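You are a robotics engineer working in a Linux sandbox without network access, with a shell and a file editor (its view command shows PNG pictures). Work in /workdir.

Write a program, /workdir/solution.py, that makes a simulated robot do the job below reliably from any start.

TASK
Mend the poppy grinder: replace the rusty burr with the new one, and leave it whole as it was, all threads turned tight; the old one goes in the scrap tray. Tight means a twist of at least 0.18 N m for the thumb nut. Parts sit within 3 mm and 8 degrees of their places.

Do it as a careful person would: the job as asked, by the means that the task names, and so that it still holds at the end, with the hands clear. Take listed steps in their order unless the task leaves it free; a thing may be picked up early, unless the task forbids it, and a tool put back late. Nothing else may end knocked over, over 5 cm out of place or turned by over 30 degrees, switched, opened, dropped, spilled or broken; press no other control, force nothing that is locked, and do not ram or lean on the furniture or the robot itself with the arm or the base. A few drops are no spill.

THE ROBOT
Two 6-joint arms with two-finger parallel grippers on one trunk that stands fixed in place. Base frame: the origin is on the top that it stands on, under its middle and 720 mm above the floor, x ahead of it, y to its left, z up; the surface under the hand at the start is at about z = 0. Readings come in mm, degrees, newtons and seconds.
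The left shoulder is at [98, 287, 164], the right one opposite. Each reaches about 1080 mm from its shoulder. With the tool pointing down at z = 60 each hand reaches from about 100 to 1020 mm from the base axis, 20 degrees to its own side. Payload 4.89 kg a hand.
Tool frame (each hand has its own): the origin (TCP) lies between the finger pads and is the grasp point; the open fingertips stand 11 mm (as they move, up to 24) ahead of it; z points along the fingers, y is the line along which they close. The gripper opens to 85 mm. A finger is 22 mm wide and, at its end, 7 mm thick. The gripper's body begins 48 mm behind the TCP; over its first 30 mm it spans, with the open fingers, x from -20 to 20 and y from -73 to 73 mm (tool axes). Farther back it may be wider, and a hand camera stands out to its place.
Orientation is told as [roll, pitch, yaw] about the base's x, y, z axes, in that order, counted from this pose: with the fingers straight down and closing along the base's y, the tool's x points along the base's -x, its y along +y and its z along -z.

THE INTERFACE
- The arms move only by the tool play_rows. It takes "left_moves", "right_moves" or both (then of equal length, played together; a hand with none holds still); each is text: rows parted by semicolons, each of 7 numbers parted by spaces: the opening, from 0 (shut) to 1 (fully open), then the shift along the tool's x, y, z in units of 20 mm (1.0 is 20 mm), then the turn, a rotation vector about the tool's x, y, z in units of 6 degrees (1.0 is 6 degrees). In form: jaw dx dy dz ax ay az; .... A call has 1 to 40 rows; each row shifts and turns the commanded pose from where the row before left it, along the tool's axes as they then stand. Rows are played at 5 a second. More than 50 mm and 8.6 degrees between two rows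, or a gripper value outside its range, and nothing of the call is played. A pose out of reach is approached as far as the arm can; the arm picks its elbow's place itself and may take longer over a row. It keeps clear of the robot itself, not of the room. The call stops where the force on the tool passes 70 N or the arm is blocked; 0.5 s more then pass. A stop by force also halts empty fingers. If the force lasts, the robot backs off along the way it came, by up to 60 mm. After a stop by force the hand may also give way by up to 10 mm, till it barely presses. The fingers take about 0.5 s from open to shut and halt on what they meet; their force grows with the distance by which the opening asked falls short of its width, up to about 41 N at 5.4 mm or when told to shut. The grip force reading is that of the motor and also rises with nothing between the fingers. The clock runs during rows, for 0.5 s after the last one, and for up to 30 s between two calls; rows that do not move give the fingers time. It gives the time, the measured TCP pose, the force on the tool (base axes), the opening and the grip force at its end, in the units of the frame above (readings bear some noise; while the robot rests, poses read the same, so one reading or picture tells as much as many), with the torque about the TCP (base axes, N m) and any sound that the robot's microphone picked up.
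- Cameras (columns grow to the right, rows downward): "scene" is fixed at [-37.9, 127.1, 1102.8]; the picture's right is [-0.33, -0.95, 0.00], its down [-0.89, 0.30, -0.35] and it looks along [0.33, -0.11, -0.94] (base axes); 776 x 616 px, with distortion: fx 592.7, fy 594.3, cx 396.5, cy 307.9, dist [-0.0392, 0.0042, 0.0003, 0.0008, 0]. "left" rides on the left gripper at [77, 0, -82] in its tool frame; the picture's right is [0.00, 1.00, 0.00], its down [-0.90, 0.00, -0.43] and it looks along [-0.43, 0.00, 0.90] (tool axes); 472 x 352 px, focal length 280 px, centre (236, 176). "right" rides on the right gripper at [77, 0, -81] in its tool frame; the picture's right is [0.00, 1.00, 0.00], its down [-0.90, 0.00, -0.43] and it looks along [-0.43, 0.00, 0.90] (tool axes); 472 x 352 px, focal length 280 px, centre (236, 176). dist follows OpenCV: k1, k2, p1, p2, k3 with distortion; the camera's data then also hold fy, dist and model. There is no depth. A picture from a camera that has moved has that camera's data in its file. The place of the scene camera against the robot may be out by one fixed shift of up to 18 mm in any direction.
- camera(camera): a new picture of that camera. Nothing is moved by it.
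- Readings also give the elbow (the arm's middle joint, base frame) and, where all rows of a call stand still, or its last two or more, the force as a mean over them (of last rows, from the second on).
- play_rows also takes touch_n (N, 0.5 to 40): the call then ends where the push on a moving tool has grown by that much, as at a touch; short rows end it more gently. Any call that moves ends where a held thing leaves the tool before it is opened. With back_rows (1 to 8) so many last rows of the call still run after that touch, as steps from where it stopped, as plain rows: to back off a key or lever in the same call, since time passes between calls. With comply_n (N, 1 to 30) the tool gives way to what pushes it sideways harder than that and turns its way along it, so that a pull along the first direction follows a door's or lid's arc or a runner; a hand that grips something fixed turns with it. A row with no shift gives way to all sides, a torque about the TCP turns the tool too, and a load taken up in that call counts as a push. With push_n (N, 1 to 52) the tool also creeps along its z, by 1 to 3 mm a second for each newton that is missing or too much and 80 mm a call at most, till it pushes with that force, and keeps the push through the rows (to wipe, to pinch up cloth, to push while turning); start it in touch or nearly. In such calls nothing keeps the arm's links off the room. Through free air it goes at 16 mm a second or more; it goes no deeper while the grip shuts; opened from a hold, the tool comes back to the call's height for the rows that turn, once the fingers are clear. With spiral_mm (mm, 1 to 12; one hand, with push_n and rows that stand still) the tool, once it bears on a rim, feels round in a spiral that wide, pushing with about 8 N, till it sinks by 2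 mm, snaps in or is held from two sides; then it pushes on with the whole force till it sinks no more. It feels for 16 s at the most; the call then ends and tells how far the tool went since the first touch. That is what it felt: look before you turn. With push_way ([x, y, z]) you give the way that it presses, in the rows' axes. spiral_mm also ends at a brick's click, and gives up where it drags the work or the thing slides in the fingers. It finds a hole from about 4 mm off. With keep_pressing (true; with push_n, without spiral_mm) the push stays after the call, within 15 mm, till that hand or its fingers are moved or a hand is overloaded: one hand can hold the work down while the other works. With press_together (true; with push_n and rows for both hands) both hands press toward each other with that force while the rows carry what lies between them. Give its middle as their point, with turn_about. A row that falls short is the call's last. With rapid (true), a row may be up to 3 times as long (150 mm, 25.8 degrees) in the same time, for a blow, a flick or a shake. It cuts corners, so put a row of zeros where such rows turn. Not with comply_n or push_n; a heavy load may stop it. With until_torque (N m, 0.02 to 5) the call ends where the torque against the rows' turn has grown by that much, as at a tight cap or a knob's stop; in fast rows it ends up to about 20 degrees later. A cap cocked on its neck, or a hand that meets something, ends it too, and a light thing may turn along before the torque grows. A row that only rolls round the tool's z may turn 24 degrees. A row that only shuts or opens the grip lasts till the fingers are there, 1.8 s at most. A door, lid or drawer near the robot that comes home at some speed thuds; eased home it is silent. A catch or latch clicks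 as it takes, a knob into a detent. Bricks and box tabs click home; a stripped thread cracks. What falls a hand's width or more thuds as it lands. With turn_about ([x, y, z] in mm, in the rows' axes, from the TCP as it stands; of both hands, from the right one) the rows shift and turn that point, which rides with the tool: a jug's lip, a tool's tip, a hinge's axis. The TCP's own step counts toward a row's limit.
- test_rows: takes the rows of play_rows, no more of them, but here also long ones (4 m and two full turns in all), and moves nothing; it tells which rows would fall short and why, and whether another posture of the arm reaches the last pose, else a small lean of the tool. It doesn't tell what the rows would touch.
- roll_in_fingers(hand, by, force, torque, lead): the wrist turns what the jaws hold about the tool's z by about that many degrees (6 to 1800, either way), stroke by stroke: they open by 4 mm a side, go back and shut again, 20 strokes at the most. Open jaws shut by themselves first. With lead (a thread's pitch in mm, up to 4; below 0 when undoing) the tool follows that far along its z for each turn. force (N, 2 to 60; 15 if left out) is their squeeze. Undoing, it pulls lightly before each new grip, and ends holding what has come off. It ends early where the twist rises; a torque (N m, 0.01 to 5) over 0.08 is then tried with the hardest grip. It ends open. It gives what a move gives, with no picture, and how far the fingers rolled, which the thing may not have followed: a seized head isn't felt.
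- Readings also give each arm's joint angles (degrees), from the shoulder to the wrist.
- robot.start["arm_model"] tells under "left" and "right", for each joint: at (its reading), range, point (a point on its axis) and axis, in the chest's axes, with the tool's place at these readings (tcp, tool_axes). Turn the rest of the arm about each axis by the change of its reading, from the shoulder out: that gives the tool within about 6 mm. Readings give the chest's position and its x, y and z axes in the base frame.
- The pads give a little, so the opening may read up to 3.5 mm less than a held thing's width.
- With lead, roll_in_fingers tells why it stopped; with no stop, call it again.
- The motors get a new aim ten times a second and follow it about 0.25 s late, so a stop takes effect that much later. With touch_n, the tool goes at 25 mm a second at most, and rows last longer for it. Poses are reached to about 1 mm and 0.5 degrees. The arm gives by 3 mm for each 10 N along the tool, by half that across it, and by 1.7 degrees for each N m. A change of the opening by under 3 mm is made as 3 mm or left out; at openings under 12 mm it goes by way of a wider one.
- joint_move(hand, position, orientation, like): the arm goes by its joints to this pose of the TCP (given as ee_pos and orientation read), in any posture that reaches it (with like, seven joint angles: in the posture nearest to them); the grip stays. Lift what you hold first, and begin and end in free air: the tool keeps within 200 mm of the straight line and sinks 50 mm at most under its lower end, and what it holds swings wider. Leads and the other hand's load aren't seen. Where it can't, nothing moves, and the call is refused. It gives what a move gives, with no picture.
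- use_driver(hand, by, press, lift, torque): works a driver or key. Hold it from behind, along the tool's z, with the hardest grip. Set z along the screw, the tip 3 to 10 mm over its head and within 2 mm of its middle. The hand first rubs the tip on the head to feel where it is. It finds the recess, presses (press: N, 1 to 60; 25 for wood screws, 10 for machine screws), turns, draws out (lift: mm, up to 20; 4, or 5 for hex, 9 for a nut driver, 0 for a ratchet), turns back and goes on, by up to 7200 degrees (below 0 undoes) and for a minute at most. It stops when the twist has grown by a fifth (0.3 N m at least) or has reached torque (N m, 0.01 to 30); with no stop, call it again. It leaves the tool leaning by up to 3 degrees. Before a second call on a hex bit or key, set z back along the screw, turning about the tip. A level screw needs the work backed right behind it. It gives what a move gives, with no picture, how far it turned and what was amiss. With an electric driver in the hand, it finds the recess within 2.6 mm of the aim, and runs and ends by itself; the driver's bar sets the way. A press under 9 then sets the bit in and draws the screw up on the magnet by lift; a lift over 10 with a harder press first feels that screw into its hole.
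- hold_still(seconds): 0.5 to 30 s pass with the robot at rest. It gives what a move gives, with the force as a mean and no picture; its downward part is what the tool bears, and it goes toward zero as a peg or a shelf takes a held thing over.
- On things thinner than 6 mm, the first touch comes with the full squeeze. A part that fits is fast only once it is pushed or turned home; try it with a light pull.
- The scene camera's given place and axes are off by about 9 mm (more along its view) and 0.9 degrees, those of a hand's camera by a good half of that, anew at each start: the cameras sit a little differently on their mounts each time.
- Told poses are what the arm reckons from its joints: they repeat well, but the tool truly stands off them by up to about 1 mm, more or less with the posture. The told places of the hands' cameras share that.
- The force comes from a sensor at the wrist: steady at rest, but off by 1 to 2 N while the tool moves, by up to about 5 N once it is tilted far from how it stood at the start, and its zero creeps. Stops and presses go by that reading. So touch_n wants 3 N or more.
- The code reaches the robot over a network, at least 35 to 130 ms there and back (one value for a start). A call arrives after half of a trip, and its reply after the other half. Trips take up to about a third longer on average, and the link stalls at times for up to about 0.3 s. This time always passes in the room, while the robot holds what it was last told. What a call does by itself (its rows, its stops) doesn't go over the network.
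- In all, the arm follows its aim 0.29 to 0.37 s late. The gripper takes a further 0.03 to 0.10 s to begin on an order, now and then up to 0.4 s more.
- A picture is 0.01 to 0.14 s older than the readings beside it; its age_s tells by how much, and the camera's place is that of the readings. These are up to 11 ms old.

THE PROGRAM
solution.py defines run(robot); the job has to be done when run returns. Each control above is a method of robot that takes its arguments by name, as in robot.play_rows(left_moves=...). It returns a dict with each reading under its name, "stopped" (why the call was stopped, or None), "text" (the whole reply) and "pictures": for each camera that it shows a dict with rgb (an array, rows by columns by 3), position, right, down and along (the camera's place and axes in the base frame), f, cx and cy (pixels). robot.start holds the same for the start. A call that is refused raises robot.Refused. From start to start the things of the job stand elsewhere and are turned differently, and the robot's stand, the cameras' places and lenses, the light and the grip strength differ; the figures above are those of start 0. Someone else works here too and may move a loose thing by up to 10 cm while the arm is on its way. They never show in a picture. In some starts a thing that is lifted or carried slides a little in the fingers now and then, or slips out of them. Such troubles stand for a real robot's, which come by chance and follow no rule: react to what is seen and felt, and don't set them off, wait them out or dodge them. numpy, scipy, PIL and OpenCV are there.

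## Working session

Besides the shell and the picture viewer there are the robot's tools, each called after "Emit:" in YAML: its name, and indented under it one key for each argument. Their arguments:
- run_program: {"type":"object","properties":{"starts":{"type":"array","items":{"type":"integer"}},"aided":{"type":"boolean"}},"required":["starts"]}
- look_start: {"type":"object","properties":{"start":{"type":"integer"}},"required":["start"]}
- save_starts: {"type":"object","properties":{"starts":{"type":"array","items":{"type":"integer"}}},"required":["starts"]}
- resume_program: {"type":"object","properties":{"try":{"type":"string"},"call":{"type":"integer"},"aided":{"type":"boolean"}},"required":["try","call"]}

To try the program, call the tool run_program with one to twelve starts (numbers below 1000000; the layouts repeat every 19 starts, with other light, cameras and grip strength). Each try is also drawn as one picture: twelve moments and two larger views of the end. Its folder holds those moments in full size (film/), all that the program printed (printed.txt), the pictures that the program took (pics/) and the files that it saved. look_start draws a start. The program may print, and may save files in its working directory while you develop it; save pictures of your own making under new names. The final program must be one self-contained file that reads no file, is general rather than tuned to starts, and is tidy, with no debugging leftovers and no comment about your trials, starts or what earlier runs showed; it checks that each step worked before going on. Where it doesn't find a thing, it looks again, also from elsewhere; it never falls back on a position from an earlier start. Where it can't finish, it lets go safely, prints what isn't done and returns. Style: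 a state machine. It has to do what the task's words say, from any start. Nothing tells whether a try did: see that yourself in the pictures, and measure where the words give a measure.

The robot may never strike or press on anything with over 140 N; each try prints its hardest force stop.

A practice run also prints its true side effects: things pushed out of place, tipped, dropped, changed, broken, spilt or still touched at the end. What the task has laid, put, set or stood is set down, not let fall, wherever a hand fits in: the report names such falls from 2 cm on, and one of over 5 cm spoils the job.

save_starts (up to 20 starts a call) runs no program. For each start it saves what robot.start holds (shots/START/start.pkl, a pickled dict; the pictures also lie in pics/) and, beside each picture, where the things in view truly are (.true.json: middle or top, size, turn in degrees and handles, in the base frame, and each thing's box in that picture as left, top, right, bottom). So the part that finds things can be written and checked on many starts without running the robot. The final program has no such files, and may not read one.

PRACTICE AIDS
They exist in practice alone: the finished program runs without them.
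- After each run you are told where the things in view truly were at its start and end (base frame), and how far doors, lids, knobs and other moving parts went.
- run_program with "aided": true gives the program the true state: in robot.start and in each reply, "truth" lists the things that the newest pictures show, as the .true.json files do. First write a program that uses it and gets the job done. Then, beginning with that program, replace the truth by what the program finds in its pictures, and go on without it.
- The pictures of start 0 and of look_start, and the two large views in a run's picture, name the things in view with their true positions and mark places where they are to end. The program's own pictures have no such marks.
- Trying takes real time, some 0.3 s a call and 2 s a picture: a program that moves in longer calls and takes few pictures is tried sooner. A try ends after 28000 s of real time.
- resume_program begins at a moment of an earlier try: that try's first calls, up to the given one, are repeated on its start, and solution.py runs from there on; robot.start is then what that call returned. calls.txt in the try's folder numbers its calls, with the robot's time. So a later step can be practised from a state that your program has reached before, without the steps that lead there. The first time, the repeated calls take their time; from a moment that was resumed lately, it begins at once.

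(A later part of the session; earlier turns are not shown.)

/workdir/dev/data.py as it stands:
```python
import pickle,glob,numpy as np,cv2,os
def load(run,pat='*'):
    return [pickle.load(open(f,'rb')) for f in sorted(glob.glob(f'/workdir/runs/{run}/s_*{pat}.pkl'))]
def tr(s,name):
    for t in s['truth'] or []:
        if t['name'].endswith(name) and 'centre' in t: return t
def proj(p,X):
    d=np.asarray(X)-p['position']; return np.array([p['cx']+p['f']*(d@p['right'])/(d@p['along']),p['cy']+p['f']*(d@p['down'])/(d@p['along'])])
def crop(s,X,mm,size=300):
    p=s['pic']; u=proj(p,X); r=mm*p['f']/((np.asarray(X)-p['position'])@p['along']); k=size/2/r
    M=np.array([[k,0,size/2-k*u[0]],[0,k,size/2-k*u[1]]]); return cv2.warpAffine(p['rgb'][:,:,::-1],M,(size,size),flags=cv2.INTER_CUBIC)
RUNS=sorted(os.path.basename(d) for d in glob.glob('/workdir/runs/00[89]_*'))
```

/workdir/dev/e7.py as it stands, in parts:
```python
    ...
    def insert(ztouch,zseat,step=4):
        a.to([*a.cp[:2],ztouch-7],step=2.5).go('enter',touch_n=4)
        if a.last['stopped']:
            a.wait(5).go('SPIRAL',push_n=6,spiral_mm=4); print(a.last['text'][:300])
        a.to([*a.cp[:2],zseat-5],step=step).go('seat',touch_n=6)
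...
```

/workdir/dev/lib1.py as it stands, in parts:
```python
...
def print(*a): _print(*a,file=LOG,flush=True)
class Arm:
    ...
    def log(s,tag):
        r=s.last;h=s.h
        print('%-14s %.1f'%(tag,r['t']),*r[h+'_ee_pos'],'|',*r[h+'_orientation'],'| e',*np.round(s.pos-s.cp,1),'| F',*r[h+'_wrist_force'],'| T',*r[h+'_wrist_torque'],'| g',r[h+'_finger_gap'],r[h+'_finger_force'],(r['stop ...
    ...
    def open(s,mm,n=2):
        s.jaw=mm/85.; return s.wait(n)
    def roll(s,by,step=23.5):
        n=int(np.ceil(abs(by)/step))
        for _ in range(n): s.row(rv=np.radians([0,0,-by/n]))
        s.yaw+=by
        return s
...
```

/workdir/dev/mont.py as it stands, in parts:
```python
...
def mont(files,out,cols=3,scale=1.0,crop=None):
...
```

View /workdir/tmp/m.png

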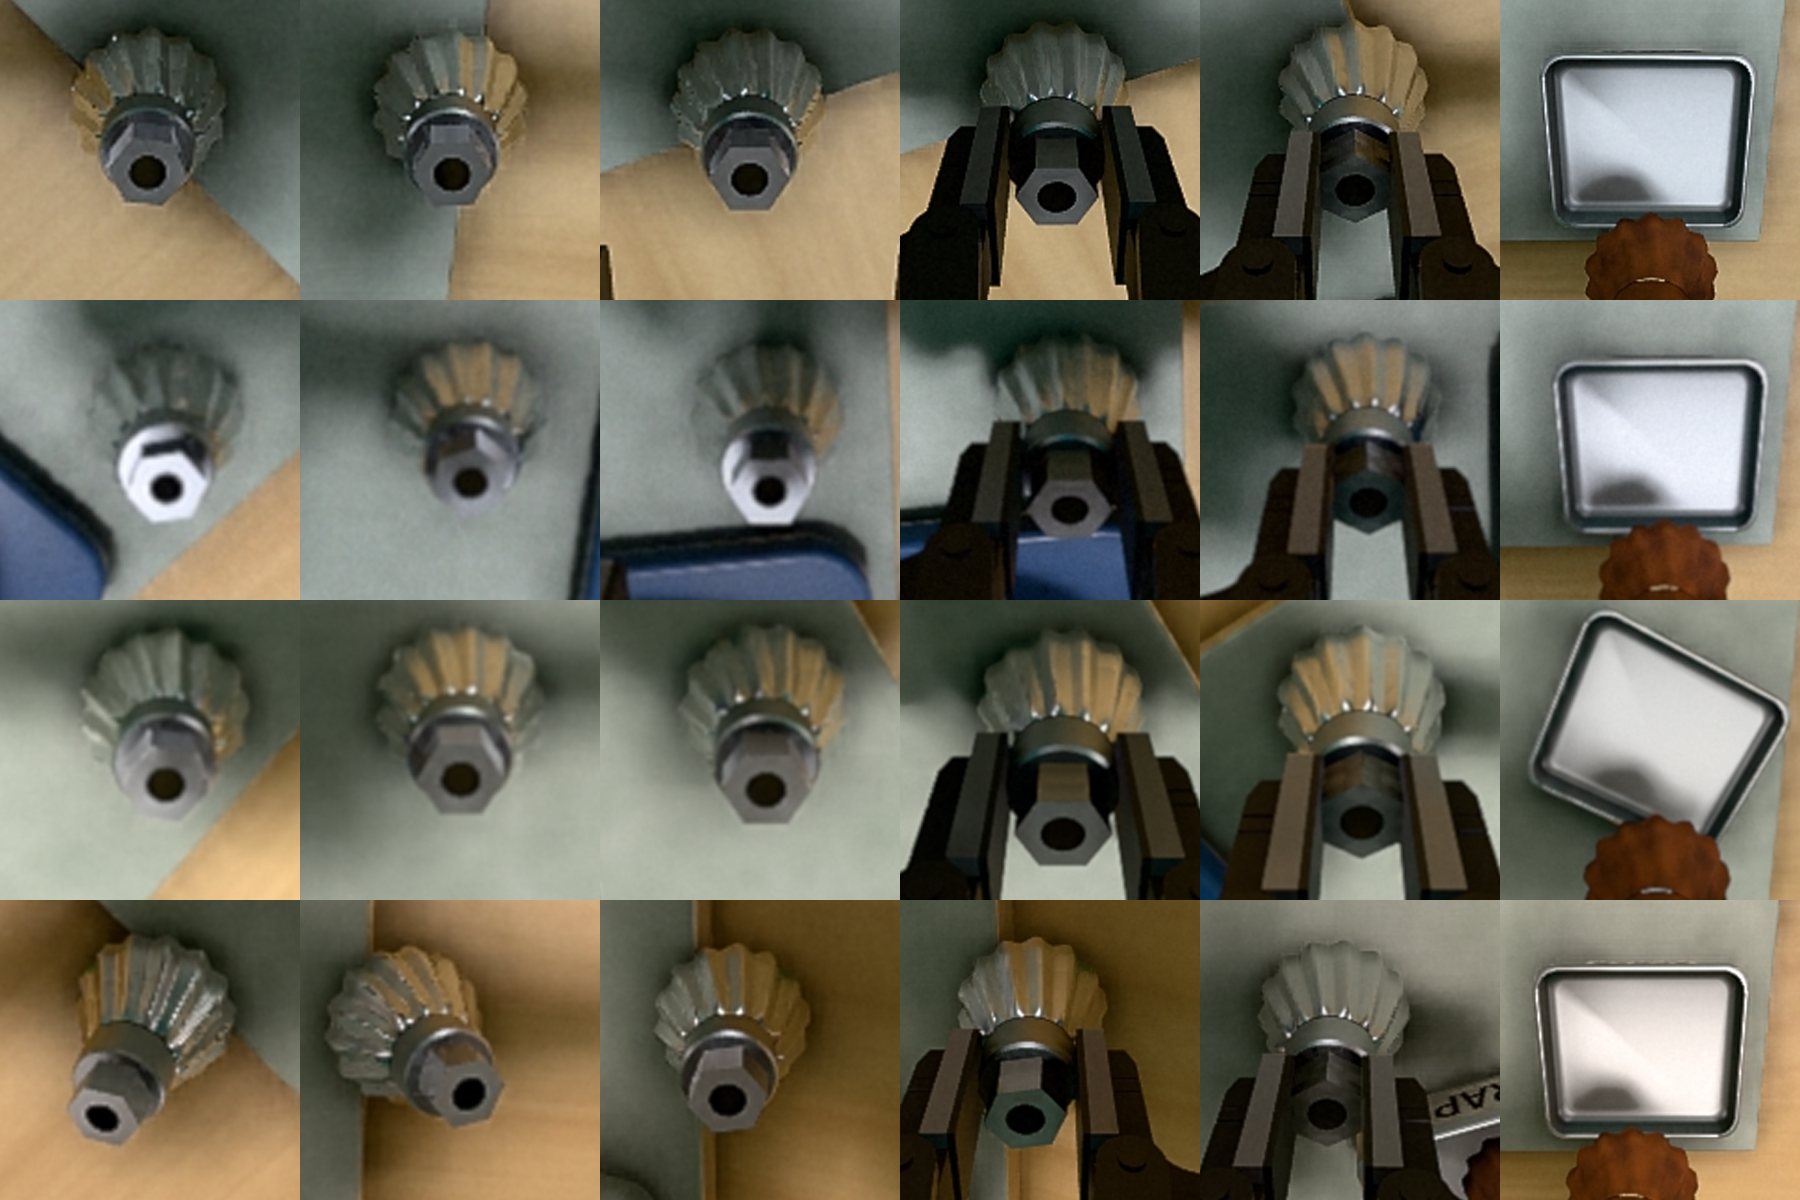

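```bash
mkdir -p /workdir/src; cd /workdir/src; cat > 10_geometry.py <<'EOF'
# --------------------------------------------------------------------------
# Geometry (mm, degrees; base frame unless said otherwise)
# --------------------------------------------------------------------------

EX, EY, EZ = np.eye(3)
FINGERS_DOWN = np.diag([-1.0, 1.0, -1.0])


def vec(x, y, z):
    return np.array([x, y, z], float)


def unit(v):
    return v / max(np.linalg.norm(v), 1e-9)


def at_height(p, z):
    return vec(p[0], p[1], z)


def apart(p, q):
    """Distance between two points as seen from above."""
    return math.hypot(p[0] - q[0], p[1] - q[1])


def wrap(angle, period=360.0):
    return (angle + period / 2) % period - period / 2


def heading(v):
    return math.degrees(math.atan2(v[1], v[0]))


def towards(angle):
    return vec(math.cos(math.radians(angle)), math.sin(math.radians(angle)), 0)


def rotation(degrees):
    """Matrix of a rotation vector given in degrees."""
    return cv2.Rodrigues(np.radians(np.asarray(degrees, float)))[0]


def rotation_vector(matrix):
    return Rotation.from_matrix(matrix).as_rotvec(degrees=True)


def about_z(angle):
    return rotation(EZ * angle)


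def angle_between(a, b):
    return math.degrees(math.atan2(np.linalg.norm(np.cross(a, b)), a @ b))


def tipping(axis):
    """The shortest rotation that takes the vertical to this axis."""
    hinge = np.cross(EZ, axis)
    if np.linalg.norm(hinge) < 1e-6:
        hinge = EX
    return rotation(unit(hinge) * angle_between(EZ, axis))


class Pose:
    """A frame: axes as the columns of R, origin at p."""

    def __init__(self, p=(0, 0, 0), R=None):
        self.p = np.array(p, float)
        self.R = np.eye(3) if R is None else R

    def __call__(self, points):
        return np.asarray(points, float) @ self.R.T + self.p

    def __matmul__(self, other):
        return Pose(self(other.p), self.R @ other.R)

    def inverse(self):
        return Pose(-self.p @ self.R, self.R.T)

    @property
    def axis(self):
        return self.R[:, 2]

    @property
    def tilt(self):
        return angle_between(self.axis, EZ)

    @property
    def yaw(self):
        return heading((tipping(self.axis).T @ self.R)[:, 0])


def standing(p, yaw=0.0):
    return Pose(p, about_z(yaw))


def fingertip(gap):
    """How far the fingertips stand ahead of the TCP at this opening."""
    link = 57.0
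    return 24.0 - link + math.sqrt(link ** 2 - (gap / 2 - 5.5) ** 2)


EOF
cat > 20_shapes.py <<'EOF'
# --------------------------------------------------------------------------
# Shapes: convex pieces, with the edges and colours that show on them
# --------------------------------------------------------------------------

def circle(radius, z, x=0.0, sides=28, phase=0.0):
    a = np.radians(phase + np.arange(sides) * 360.0 / sides)
    return np.c_[x + radius * np.cos(a), radius * np.sin(a), np.full(sides, z)]


def hexagon(flats, z):
    return circle(flats / math.sqrt(3), z, sides=6, phase=30)


def rectangle(x0, x1, y0, y1, z, corner=0.0):
    points = []
    for k, (x, y) in enumerate([(x1 - corner, y1 - corner), (x0 + corner, y1 - corner),
                                (x0 + corner, y0 + corner), (x1 - corner, y0 + corner)]):
        for a in np.linspace(0, 90, 6 if corner else 1):
            points.append(vec(x, y, z) + corner * towards(90 * k + a))
    return np.array(points)


class Shape:
    """A thing's looks in its own frame."""

    def __init__(self, spacing):
        self.spacing = spacing
        self.solids = []
        self.corners = np.zeros((0, 3))
        # One row an edge point: place, direction, the two faces' normals, crease?, weight.
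        self.edges = np.zeros((0, 14))
        # Name of a colour -> rows of place, normal, weight.
        self.paint = {}

    def _edge(self, a, b, face, other, crease, weight):
        length = np.linalg.norm(b - a)
        n = max(1, round(length / self.spacing))
        share = weight * length / n / self.spacing
        rows = [[*(a + (b - a) * (i + 0.5) / n), *unit(b - a), *face, *other, crease, share]
                for i in range(n)]
        if weight:
            self.edges = np.vstack([self.edges, rows])

    def piece(self, low, high, bottom=1.0, side=1.0, top=1.0, facets=False, creases=True,
              colour=None):
        """A convex piece between two outlines; the numbers weigh its edges."""
        n = len(low)
        walls = [unit(np.cross(low[(i + 1) % n] - low[i], high[i] - low[i])) for i in range(n)]
        for i, wall in enumerate(walls):
            j = (i + 1) % n
            self._edge(low[i], low[j], wall, -EZ, creases, bottom)
            self._edge(high[i], high[j], wall, EZ, creases, top)
            self._edge(low[i], high[i], wall, walls[i - 1], facets, side)
            if colour:
                self.spot(colour, (low[i] + low[j] + high[i] + high[j]) / 4, wall, 1 / n)
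        normals = np.array(walls + [-EZ, EZ])
        self.solids.append((normals, np.sum(normals * np.vstack([low, low[0], high[0]]), 1)))
        self.corners = np.vstack([self.corners, low, high])
        return self

    def line(self, outline, normal=EZ, weight=1.0):
        """A closed line drawn on a face, such as the mouth of a hole."""
        for a, b in zip(outline, np.roll(outline, -1, 0)):
            self._edge(a, b, normal, normal, True, weight)
        return self

    def spot(self, colour, points, normal=EZ, weight=1.0):
        points = np.atleast_2d(points)
        rows = [[*p, *normal, weight / len(points)] for p in points]
        self.paint[colour] = np.vstack([self.paint.get(colour, np.zeros((0, 7))), rows])
        return self

    def hides(self, points, eye):
        """Which of these points lie behind one of the pieces, seen from eye."""
        hidden = np.zeros(len(points), bool)
        for normals, offsets in self.solids:
            outside = points @ normals.T - (offsets - 0.3)
            rate = (eye - points) @ normals.T
            t = -outside / np.where(np.abs(rate) < 1e-9, 1e-9, rate)
            enter = np.where(rate < 0, t, 0).max(1)
            leave = np.where(rate >= 0, t, 1).min(1)
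            hidden |= leave > enter + 1e-3
        return hidden

    def visible_edges(self, eye):
        e = self.edges
        ray = eye - e[:, :3]
        first, second = np.sum(ray * e[:, 6:9], 1) > 0, np.sum(ray * e[:, 9:12], 1) > 0
        e = e[(first ^ second) | ((e[:, 12] > 0) & first & second)]
        return e[~self.hides(e[:, :3], eye)]

    def visible_paint(self, eye):
        for colour, rows in self.paint.items():
            ray = eye - rows[:, :3]
            facing = np.sum(ray * rows[:, 3:6], 1) / np.linalg.norm(ray, axis=1)
            keep = (facing > 0.25) & ~self.hides(rows[:, :3], eye)
            yield colour, rows[keep, :3], rows[keep, 6] * facing[keep]


EOF
cat > 30_view.py <<'EOF'
# --------------------------------------------------------------------------
# Pictures and model fitting
# --------------------------------------------------------------------------

def ramp(x, zero, one):
    return np.clip((x - zero) / (one - zero), 0, 1)


def sample(image, u, v):
    return cv2.remap(image, u.astype(np.float32), v.astype(np.float32), cv2.INTER_LINEAR,
                     borderMode=cv2.BORDER_REPLICATE)


class Lens:
    """What is learnt about the hand camera: how it truly sits, and its colour cast."""

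    def __init__(self):
        self.offset = Pose()
        self.gain = np.ones(3, np.float32)


class View:
    """One picture of the hand camera, with the hand's pose and opening at that time."""

    WAYS = 8

    def __init__(self, picture, tool, gap, lens):
        self.rgb, self.tool, self.lens = picture["rgb"], tool, lens
        self.f, self.centre = picture["f"], np.array([picture["cx"], picture["cy"]])
        axes = np.column_stack([picture["right"], picture["down"], picture["along"]])
        self.told = Pose(picture["position"], Rotation.from_matrix(axes).as_matrix())
        self.tone = cv2.GaussianBlur(np.log(self.rgb.astype(np.float32) + 25), (0, 0), 0.7)
        self.free = np.full(self.rgb.shape[:2], 255, np.uint8)
        self._maps = {}
        self._cover_fingers(gap)

    @property
    def camera(self):
        return self.told @ self.lens.offset

    def _cover_fingers(self, gap):
        tip, inner = fingertip(gap), gap / 2
        for side in (-1, 1):
            for width, y0, y1, z0, z1 in ((12, inner - 0.5, inner + 9, tip - 39, tip + 1),
                                          (13, inner + 5, inner + 18, tip - 45, tip - 7),
                                          (20, inner + 1, inner + 45, tip - 62, tip - 37)):
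                box = [(x, side * y, z) for x in (-width, width) for y in (y0, y1) for z in (z0, z1)]
                self.cover(self.tool(box))

    def cover(self, points):
        """Leave out what lies behind the hull of these points."""
        hull = cv2.convexHull(np.round(np.clip(self.project(points), -5e3, 5e3)).astype(np.int32))
        cv2.fillConvexPoly(self.free, hull, 0)

    def project(self, points):
        c = self.camera.inverse()(points)
        return self.centre + self.f * c[..., :2] / np.maximum(c[..., 2:], 1.0)

    def locate(self, pixel, z):
        """The point at height z that this pixel shows."""
        camera = self.camera
        ray = camera.R @ np.append((pixel - self.centre) / self.f, 1)
        return camera.p + ray * (z - camera.p[2]) / min(ray[2], -1e-3)

    def scale(self, point):
        """Pixels to the millimetre at this point."""
        return self.f / max(self.camera.inverse()(point)[2], 1.0)

    def shows(self, pixels):
        return sample(self.free, pixels[None, :, 0], pixels[None, :, 1])[0] * np.all(
            (pixels > 2) & (pixels < np.array(self.free.shape[::-1]) - 3), 1) > 250

    def sees(self, points):
        return bool(np.all(self.shows(self.project(np.atleast_2d(points)))))

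    def edge_maps(self):
        """For each of WAYS directions, how well an edge across it shows at each pixel."""
        if "edges" not in self._maps:
            gx = cv2.Sobel(self.tone, cv2.CV_32F, 1, 0, scale=0.125)
            gy = cv2.Sobel(self.tone, cv2.CV_32F, 0, 1, scale=0.125)
            xx, yy, xy = (gx * gx).mean(2), (gy * gy).mean(2), (gx * gy).mean(2)
            size, way = np.sqrt(xx + yy), 0.5 * np.arctan2(2 * xy, xx - yy)
            crest = size / (cv2.dilate(size, np.ones((3, 3), np.uint8)) + 1e-6)
            strength = size ** 2 / (size ** 2 + 0.022 ** 2) * crest ** 2
            self._maps["edges"] = [
                cv2.GaussianBlur(strength * np.cos(way - k * np.pi / self.WAYS) ** 8, (0, 0), 0.6)
                .astype(np.float32) for k in range(self.WAYS)]
        return self._maps["edges"]

    def colour_map(self, name):
        if name not in self._maps:
            rgb = cv2.GaussianBlur(self.rgb.astype(np.float32), (0, 0), 0.8) * self.lens.gain + 6
            self._maps[name] = COLOURS[name](*np.log(rgb).transpose(2, 0, 1)).astype(np.float32)
        return self._maps[name]

    def outline(self, shape, pose):
        """The shape's edges in this picture: points, pixels, normals there, weights."""
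        edges = shape.visible_edges(pose.inverse()(self.camera.p))
        points = pose(edges[:, :3])
        pixels = self.project(points)
        along = self.project(points + edges[:, 3:6] @ pose.R.T) - pixels
        length = np.linalg.norm(along, axis=1) + 1e-9
        normals = along[:, ::-1] * [1, -1] / length[:, None]
        return points, pixels, normals, edges[:, 13] * length / self.scale(pose.p)

    def nearest_edges(self, pixels, normals, reach):
        """Along each normal: the distance to the likeliest edge, and how clear it is."""
        steps = np.arange(-reach - 1.5, reach + 1.6, 0.5)
        line = pixels[:, None] + normals[:, None] * steps[:, None]
        aside = (normals[:, ::-1] * [1, -1])[:, None]
        rows = [sample(self.tone, *(line + k * aside).transpose(2, 0, 1)) for k in (-1, 0, 1)]
        profile = sum(rows) / 3
        across = np.sqrt(((profile[:, 2:] - profile[:, :-2]) ** 2).mean(2))
        lengthwise = np.sqrt(((rows[2] - rows[0])[:, 1:-1] ** 2).mean(2)) / 2
        left, middle, right = across[:, :-2], across[:, 1:-1], across[:, 2:]
        clear = middle ** 2 / (middle ** 2 + 0.025 ** 2 + 3 * lengthwise[:, 1:-1] ** 2)
        clear *= (middle >= left) & (middle > right)
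        steps = steps[2:-2]
        best = np.argmax(clear * middle ** 0.25 * np.exp(-0.7 * (steps / reach) ** 2), 1)
        pick = np.arange(len(best)), best
        bend = np.minimum(left[pick] - 2 * middle[pick] + right[pick], -1e-9)
        nudge = np.clip(0.5 * (left[pick] - right[pick]) / bend, -1, 1)
        return steps[best] + 0.5 * nudge, clear[pick]

    def misfit(self, shape, pose, reach):
        """Edge points, how far each is off in pixels, its pixels per mm of shift, its weight."""
        points, pixels, normals, weights = self.outline(shape, pose)
        keep = self.shows(pixels) if len(pixels) else np.zeros(0, bool)
        if not keep.any():
            return np.zeros((0, 3)), np.zeros(0), np.zeros((0, 3)), np.zeros(0)
        points, pixels, normals = points[keep], pixels[keep], normals[keep]
        off, clear = self.nearest_edges(pixels, normals, reach)
        camera = self.camera
        depth = camera.inverse()(points)[:, 2:]
        slope = np.c_[normals * self.f, -np.sum(normals * (pixels - self.centre), 1)] / depth
        return points, off, slope @ camera.R.T, weights[keep] * clear

    def template(self, shape, pose):
        """The maps that should be high where the shape stands: (map, pixels, weights) each."""
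        _, pixels, normals, weights = self.outline(shape, pose)
        way = np.round(np.arctan2(normals[:, 1], normals[:, 0]) * self.WAYS / np.pi) % self.WAYS
        edges = [(image, pixels[way == k], weights[way == k])
                 for k, image in enumerate(self.edge_maps()) if np.any(way == k)]
        paint = [(self.colour_map(colour), self.project(pose(points)), weights)
                 for colour, points, weights in shape.visible_paint(pose.inverse()(self.camera.p))
                 if len(points)]
        return edges, paint

    def support(self, shape, pose):
        """How well edges and colours bear this pose out, 0 to 1 each, and the share in view."""
        result = []
        for terms in self.template(shape, pose):
            found = seen = total = 0.0
            for image, pixels, weights in terms:
                shown = weights * self.shows(pixels)
                found += shown @ sample(image, pixels[None, :, 0], pixels[None, :, 1])[0]
                seen, total = seen + shown.sum(), total + weights.sum()
            result.append((found / seen if seen else 0.5, seen / total if total else 0.0))
        return result[0][0], result[1][0], result[0][1]


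def solve_robustly(jacobian, off, weights, prior, drift, tolerance):
    """Least squares that ignores stray edges. prior: 1 / spread; drift: way come so far."""
    step = np.zeros(len(prior))
    for _ in range(4):
        w = weights / (1 + ((off - jacobian @ step) / tolerance) ** 2) ** 2
        step = np.linalg.solve((jacobian.T * w) @ jacobian + np.diag(prior ** 2),
                               (jacobian.T * w) @ off - prior ** 2 * drift)
    return step


def motion_jacobian(points, slope, frame):
    """Pixels per mm of shift and per degree of turn, along and about the frame's axes."""
    return np.c_[slope @ frame.R, np.radians(np.cross(points - frame.p, slope)) @ frame.R]


def nudged(pose, step):
    return pose @ Pose(step[:3], rotation(step[3:]))


def fit(shape, pose, views, spread, reaches=(4, 3, 2, 1.5)):
    """Move the pose onto the pictures' edges; spread bounds shift and turn in its own axes."""
    prior, drift = 1 / np.array(spread, float), np.zeros(6)
    for reach in reaches:
        points, off, slope, weights = map(
            np.concatenate, zip(*(view.misfit(shape, pose, reach) for view in views)))
        step = solve_robustly(motion_jacobian(points, slope, pose), off, weights, prior, drift,
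                              0.6 * reach)
        pose, drift = nudged(pose, step), drift + step
    return pose


def calibrate(shape, pose, views, lens):
    """Fit a standing thing's pose and the camera's seat together to views from all round."""
    prior = 1 / np.array([50, 50, 1, 0.05, 0.05, 20, 4, 4, 4, 0.5, 0.5, 0.5])
    drift = np.zeros(12)
    for reach in (12, 10, 8, 6, 4, 3, 2, 2, 1.5):
        rows = []
        for view in views:
            points, off, slope, weights = view.misfit(shape, pose, reach)
            rows.append((np.c_[motion_jacobian(points, slope, pose),
                               -motion_jacobian(points, slope, view.camera)], off, weights))
        step = solve_robustly(*map(np.concatenate, zip(*rows)), prior, drift, 0.6 * reach)
        pose, lens.offset = nudged(pose, step[:6]), nudged(lens.offset, step[6:])
        drift += step
    return pose


EOF
cat > 00_head.py <<'EOF'
import math

import cv2
import numpy as np
from scipy.spatial.transform import Rotation

EOF
cat > ../dev/vis.py <<'EOF'
import sys,glob; sys.path.insert(0,'/workdir/dev')
from data import *; from mont import mont
for f in sorted(glob.glob('/workdir/src/[0-3]*.py')): exec(compile(open(f).read(),f,'exec'))
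def mk(s,lens): 
    v=View(s['pic'],Pose(s['pos'],s['R']),s['gap'],lens); v.s=s; return v
def draw(v,items,X=None,mm=60,size=450,mask=False):
    rgb=v.rgb[:,:,::-1].copy()
    if mask: rgb[v.free==0]=rgb[v.free==0]//2+np.array([90,0,0],np.uint8)
    if X is None: k=size/472; u=np.array([236,176.]); W,H=size,int(size*352/472)
    else: u=v.project(X); k=size/2/(mm*v.scale(X)); W=H=size
    M=np.array([[k,0,W/2-k*u[0]],[0,k,H/2-k*u[1]]]); im=cv2.warpAffine(rgb,M,(W,H),flags=cv2.INTER_CUBIC)
    for sh,po in items:
        _,px,_,_=v.outline(sh,po)
        if len(px)==0: continue
        for p,ok in zip(px,v.shows(px)):
            q=M@np.append(p,1); cv2.circle(im,tuple(np.round(q*16).astype(int)),16,(0,255,0) if ok else (0,0,255),-1,cv2.LINE_AA,4)
    return im
EOF
cd ..; cat > tmp/t1.py <<'EOF'
exec(open('/workdir/dev/vis.py').read())
def grinder(rim=53,rz=68,rin=50,pz=28,rc=18,hx=75,y0=-70,y1=60,nr=15.6,nz=118,kx=84,kr=12):
    s=Shape(4)
    s.piece(rectangle(-hx,hx,y0,y1,12,rc),rectangle(-hx,hx,y0,y1,pz,rc),creases=False)
    s.piece(circle(34,pz),circle(34,52),0,0,0)
    s.piece(circle(30,52,sides=72),circle(rim,rz,sides=72),0,0,2)
    s.piece(circle(15.5,77),circle(15.5,89),0,0,0)
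    s.piece(circle(nr,106),circle(nr,nz),0,1,3,creases=False)
    s.piece(rectangle(0,90,-7,7,81),rectangle(0,90,-7,7,88),0,0,0)
    s.piece(circle(kr,90,kx),circle(kr,113,kx),0,1,0)
    return s
G=grinder(); ims=[]
for r in ['009_start2','009_start7']:
    lens=Lens(); ss=load(r)[:7]; vs=[mk(s,lens) for s in ss]; t=tr(ss[0],'nut')
    po=calibrate(G,standing([*t['centre'][:2],0],t['yaw']),vs,lens)
    print(r,po.p.round(2),round(po.yaw,1),t['centre'],t['yaw'],lens.offset.p.round(2),rotation_vector(lens.offset.R).round(2))
    ims+=[draw(v,[(G,po)],po([0,0,70]),105,600,True) for v in (vs[1],vs[3],vs[5])]
mont(ims,'tmp/m.png',3,1)
EOF
time python3 tmp/t1.py
```

```text
009_start2 [232.73  10.05   0.54] -98.1 [232.0, 10.0, 110.0] -97.0 [-1.04 -0.05 -7.9 ] [-1.15  0.3   1.38]
009_start7 [257.77  74.75   0.46] -95.3 [258.0, 74.0, 110.0] -95.0 [-2.99 -0.7  -7.07] [-0.5  -0.29  0.58]
real	0m1.654s
user	0m0.990s
sys	0m0.158s
```

View /workdir/tmp/m.png

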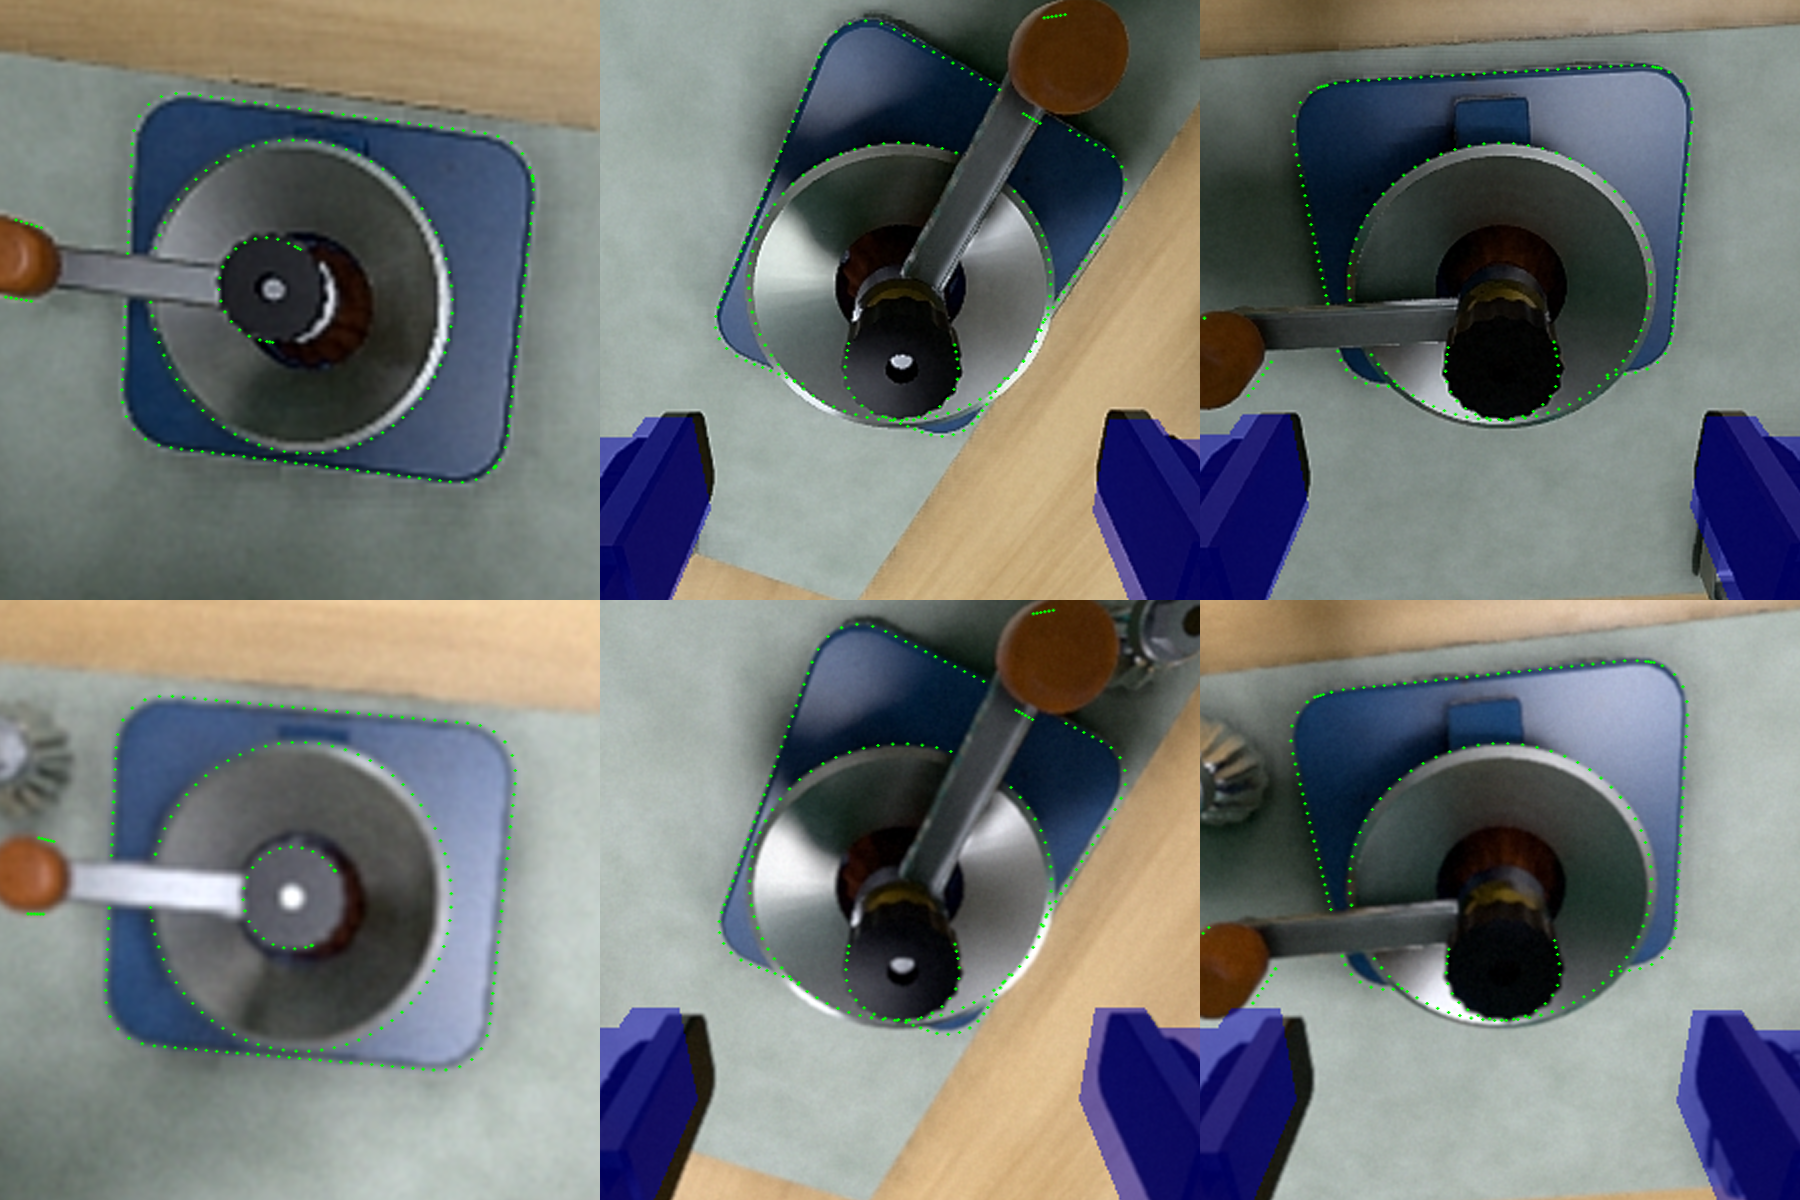

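```bash
cd /workdir && ls && ls src dev tmp runs && cat src/00_head.py src/10_geometry.py src/20_shapes.py
```

```text
__pycache__
dev
pics
runs
shots
solution.py
src
start0
tmp
dev:
data.py
e1.py
e2.py
e3.py
e4.py
e5.py
e6.py
e7.py
lib0.py
lib1.py
mont.py
vis.py

runs:
002_start5
003_start5
004_start5
005_start5
006_start5
007_start12
007_start14
007_start17
008_start0
008_start1
008_start14
008_start5
009_start10
009_start11
009_start12
009_start13
009_start15
009_start2
009_start3
009_start4
009_start6
009_start7
009_start8
009_start9

src:
00_head.py
10_geometry.py
20_shapes.py
30_view.py

tmp:
leaf.png
m.png
m0.png
m1.png
m2.png
m3.png
m4.png
t1.py
import math

import cv2
import numpy as np
from scipy.spatial.transform import Rotation

# --------------------------------------------------------------------------
# Geometry (mm, degrees; base frame unless said otherwise)
# --------------------------------------------------------------------------

EX, EY, EZ = np.eye(3)
FINGERS_DOWN = np.diag([-1.0, 1.0, -1.0])


def vec(x, y, z):
    return np.array([x, y, z], float)


def unit(v):
    return v / max(np.linalg.norm(v), 1e-9)


def at_height(p, z):
    return vec(p[0], p[1], z)


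def apart(p, q):
    """Distance between two points as seen from above."""
    return math.hypot(p[0] - q[0], p[1] - q[1])


def wrap(angle, period=360.0):
    return (angle + period / 2) % period - period / 2


def heading(v):
    return math.degrees(math.atan2(v[1], v[0]))


def towards(angle):
    return vec(math.cos(math.radians(angle)), math.sin(math.radians(angle)), 0)


def rotation(degrees):
    """Matrix of a rotation vector given in degrees."""
    return cv2.Rodrigues(np.radians(np.asarray(degrees, float)))[0]


def rotation_vector(matrix):
    return Rotation.from_matrix(matrix).as_rotvec(degrees=True)


def about_z(angle):
    return rotation(EZ * angle)


def angle_between(a, b):
    return math.degrees(math.atan2(np.linalg.norm(np.cross(a, b)), a @ b))


def tipping(axis):
    """The shortest rotation that takes the vertical to this axis."""
    hinge = np.cross(EZ, axis)
    if np.linalg.norm(hinge) < 1e-6:
        hinge = EX
    return rotation(unit(hinge) * angle_between(EZ, axis))


class Pose:
    """A frame: axes as the columns of R, origin at p."""

    def __init__(self, p=(0, 0, 0), R=None):
        self.p = np.array(p, float)
        self.R = np.eye(3) if R is None else R

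    def __call__(self, points):
        return np.asarray(points, float) @ self.R.T + self.p

    def __matmul__(self, other):
        return Pose(self(other.p), self.R @ other.R)

    def inverse(self):
        return Pose(-self.p @ self.R, self.R.T)

    @property
    def axis(self):
        return self.R[:, 2]

    @property
    def tilt(self):
        return angle_between(self.axis, EZ)

    @property
    def yaw(self):
        return heading((tipping(self.axis).T @ self.R)[:, 0])


def standing(p, yaw=0.0):
    return Pose(p, about_z(yaw))


def fingertip(gap):
    """How far the fingertips stand ahead of the TCP at this opening."""
    link = 57.0
    return 24.0 - link + math.sqrt(link ** 2 - (gap / 2 - 5.5) ** 2)


# --------------------------------------------------------------------------
# Shapes: convex pieces, with the edges and colours that show on them
# --------------------------------------------------------------------------

def circle(radius, z, x=0.0, sides=28, phase=0.0):
    a = np.radians(phase + np.arange(sides) * 360.0 / sides)
    return np.c_[x + radius * np.cos(a), radius * np.sin(a), np.full(sides, z)]


def hexagon(flats, z):
    return circle(flats / math.sqrt(3), z, sides=6, phase=30)


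def rectangle(x0, x1, y0, y1, z, corner=0.0):
    points = []
    for k, (x, y) in enumerate([(x1 - corner, y1 - corner), (x0 + corner, y1 - corner),
                                (x0 + corner, y0 + corner), (x1 - corner, y0 + corner)]):
        for a in np.linspace(0, 90, 6 if corner else 1):
            points.append(vec(x, y, z) + corner * towards(90 * k + a))
    return np.array(points)


class Shape:
    """A thing's looks in its own frame."""

    def __init__(self, spacing):
        self.spacing = spacing
        self.solids = []
        self.corners = np.zeros((0, 3))
        # One row an edge point: place, direction, the two faces' normals, crease?, weight.
        self.edges = np.zeros((0, 14))
        # Name of a colour -> rows of place, normal, weight.
        self.paint = {}

    def _edge(self, a, b, face, other, crease, weight):
        length = np.linalg.norm(b - a)
        n = max(1, round(length / self.spacing))
        share = weight * length / n / self.spacing
        rows = [[*(a + (b - a) * (i + 0.5) / n), *unit(b - a), *face, *other, crease, share]
                for i in range(n)]
        if weight:
            self.edges = np.vstack([self.edges, rows])

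    def piece(self, low, high, bottom=1.0, side=1.0, top=1.0, facets=False, creases=True,
              colour=None):
        """A convex piece between two outlines; the numbers weigh its edges."""
        n = len(low)
        walls = [unit(np.cross(low[(i + 1) % n] - low[i], high[i] - low[i])) for i in range(n)]
        for i, wall in enumerate(walls):
            j = (i + 1) % n
            self._edge(low[i], low[j], wall, -EZ, creases, bottom)
            self._edge(high[i], high[j], wall, EZ, creases, top)
            self._edge(low[i], high[i], wall, walls[i - 1], facets, side)
            if colour:
                self.spot(colour, (low[i] + low[j] + high[i] + high[j]) / 4, wall, 1 / n)
        normals = np.array(walls + [-EZ, EZ])
        self.solids.append((normals, np.sum(normals * np.vstack([low, low[0], high[0]]), 1)))
        self.corners = np.vstack([self.corners, low, high])
        return self

    def line(self, outline, normal=EZ, weight=1.0):
        """A closed line drawn on a face, such as the mouth of a hole."""
        for a, b in zip(outline, np.roll(outline, -1, 0)):
            self._edge(a, b, normal, normal, True, weight)
        return self

    def spot(self, colour, points, normal=EZ, weight=1.0):
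        points = np.atleast_2d(points)
        rows = [[*p, *normal, weight / len(points)] for p in points]
        self.paint[colour] = np.vstack([self.paint.get(colour, np.zeros((0, 7))), rows])
        return self

    def hides(self, points, eye):
        """Which of these points lie behind one of the pieces, seen from eye."""
        hidden = np.zeros(len(points), bool)
        for normals, offsets in self.solids:
            outside = points @ normals.T - (offsets - 0.3)
            rate = (eye - points) @ normals.T
            t = -outside / np.where(np.abs(rate) < 1e-9, 1e-9, rate)
            enter = np.where(rate < 0, t, 0).max(1)
            leave = np.where(rate >= 0, t, 1).min(1)
            hidden |= leave > enter + 1e-3
        return hidden

    def visible_edges(self, eye):
        e = self.edges
        ray = eye - e[:, :3]
        first, second = np.sum(ray * e[:, 6:9], 1) > 0, np.sum(ray * e[:, 9:12], 1) > 0
        e = e[(first ^ second) | ((e[:, 12] > 0) & first & second)]
        return e[~self.hides(e[:, :3], eye)]

    def visible_paint(self, eye):
        for colour, rows in self.paint.items():
            ray = eye - rows[:, :3]
            facing = np.sum(ray * rows[:, 3:6], 1) / np.linalg.norm(ray, axis=1)
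            keep = (facing > 0.25) & ~self.hides(rows[:, :3], eye)
            yield colour, rows[keep, :3], rows[keep, 6] * facing[keep]
```

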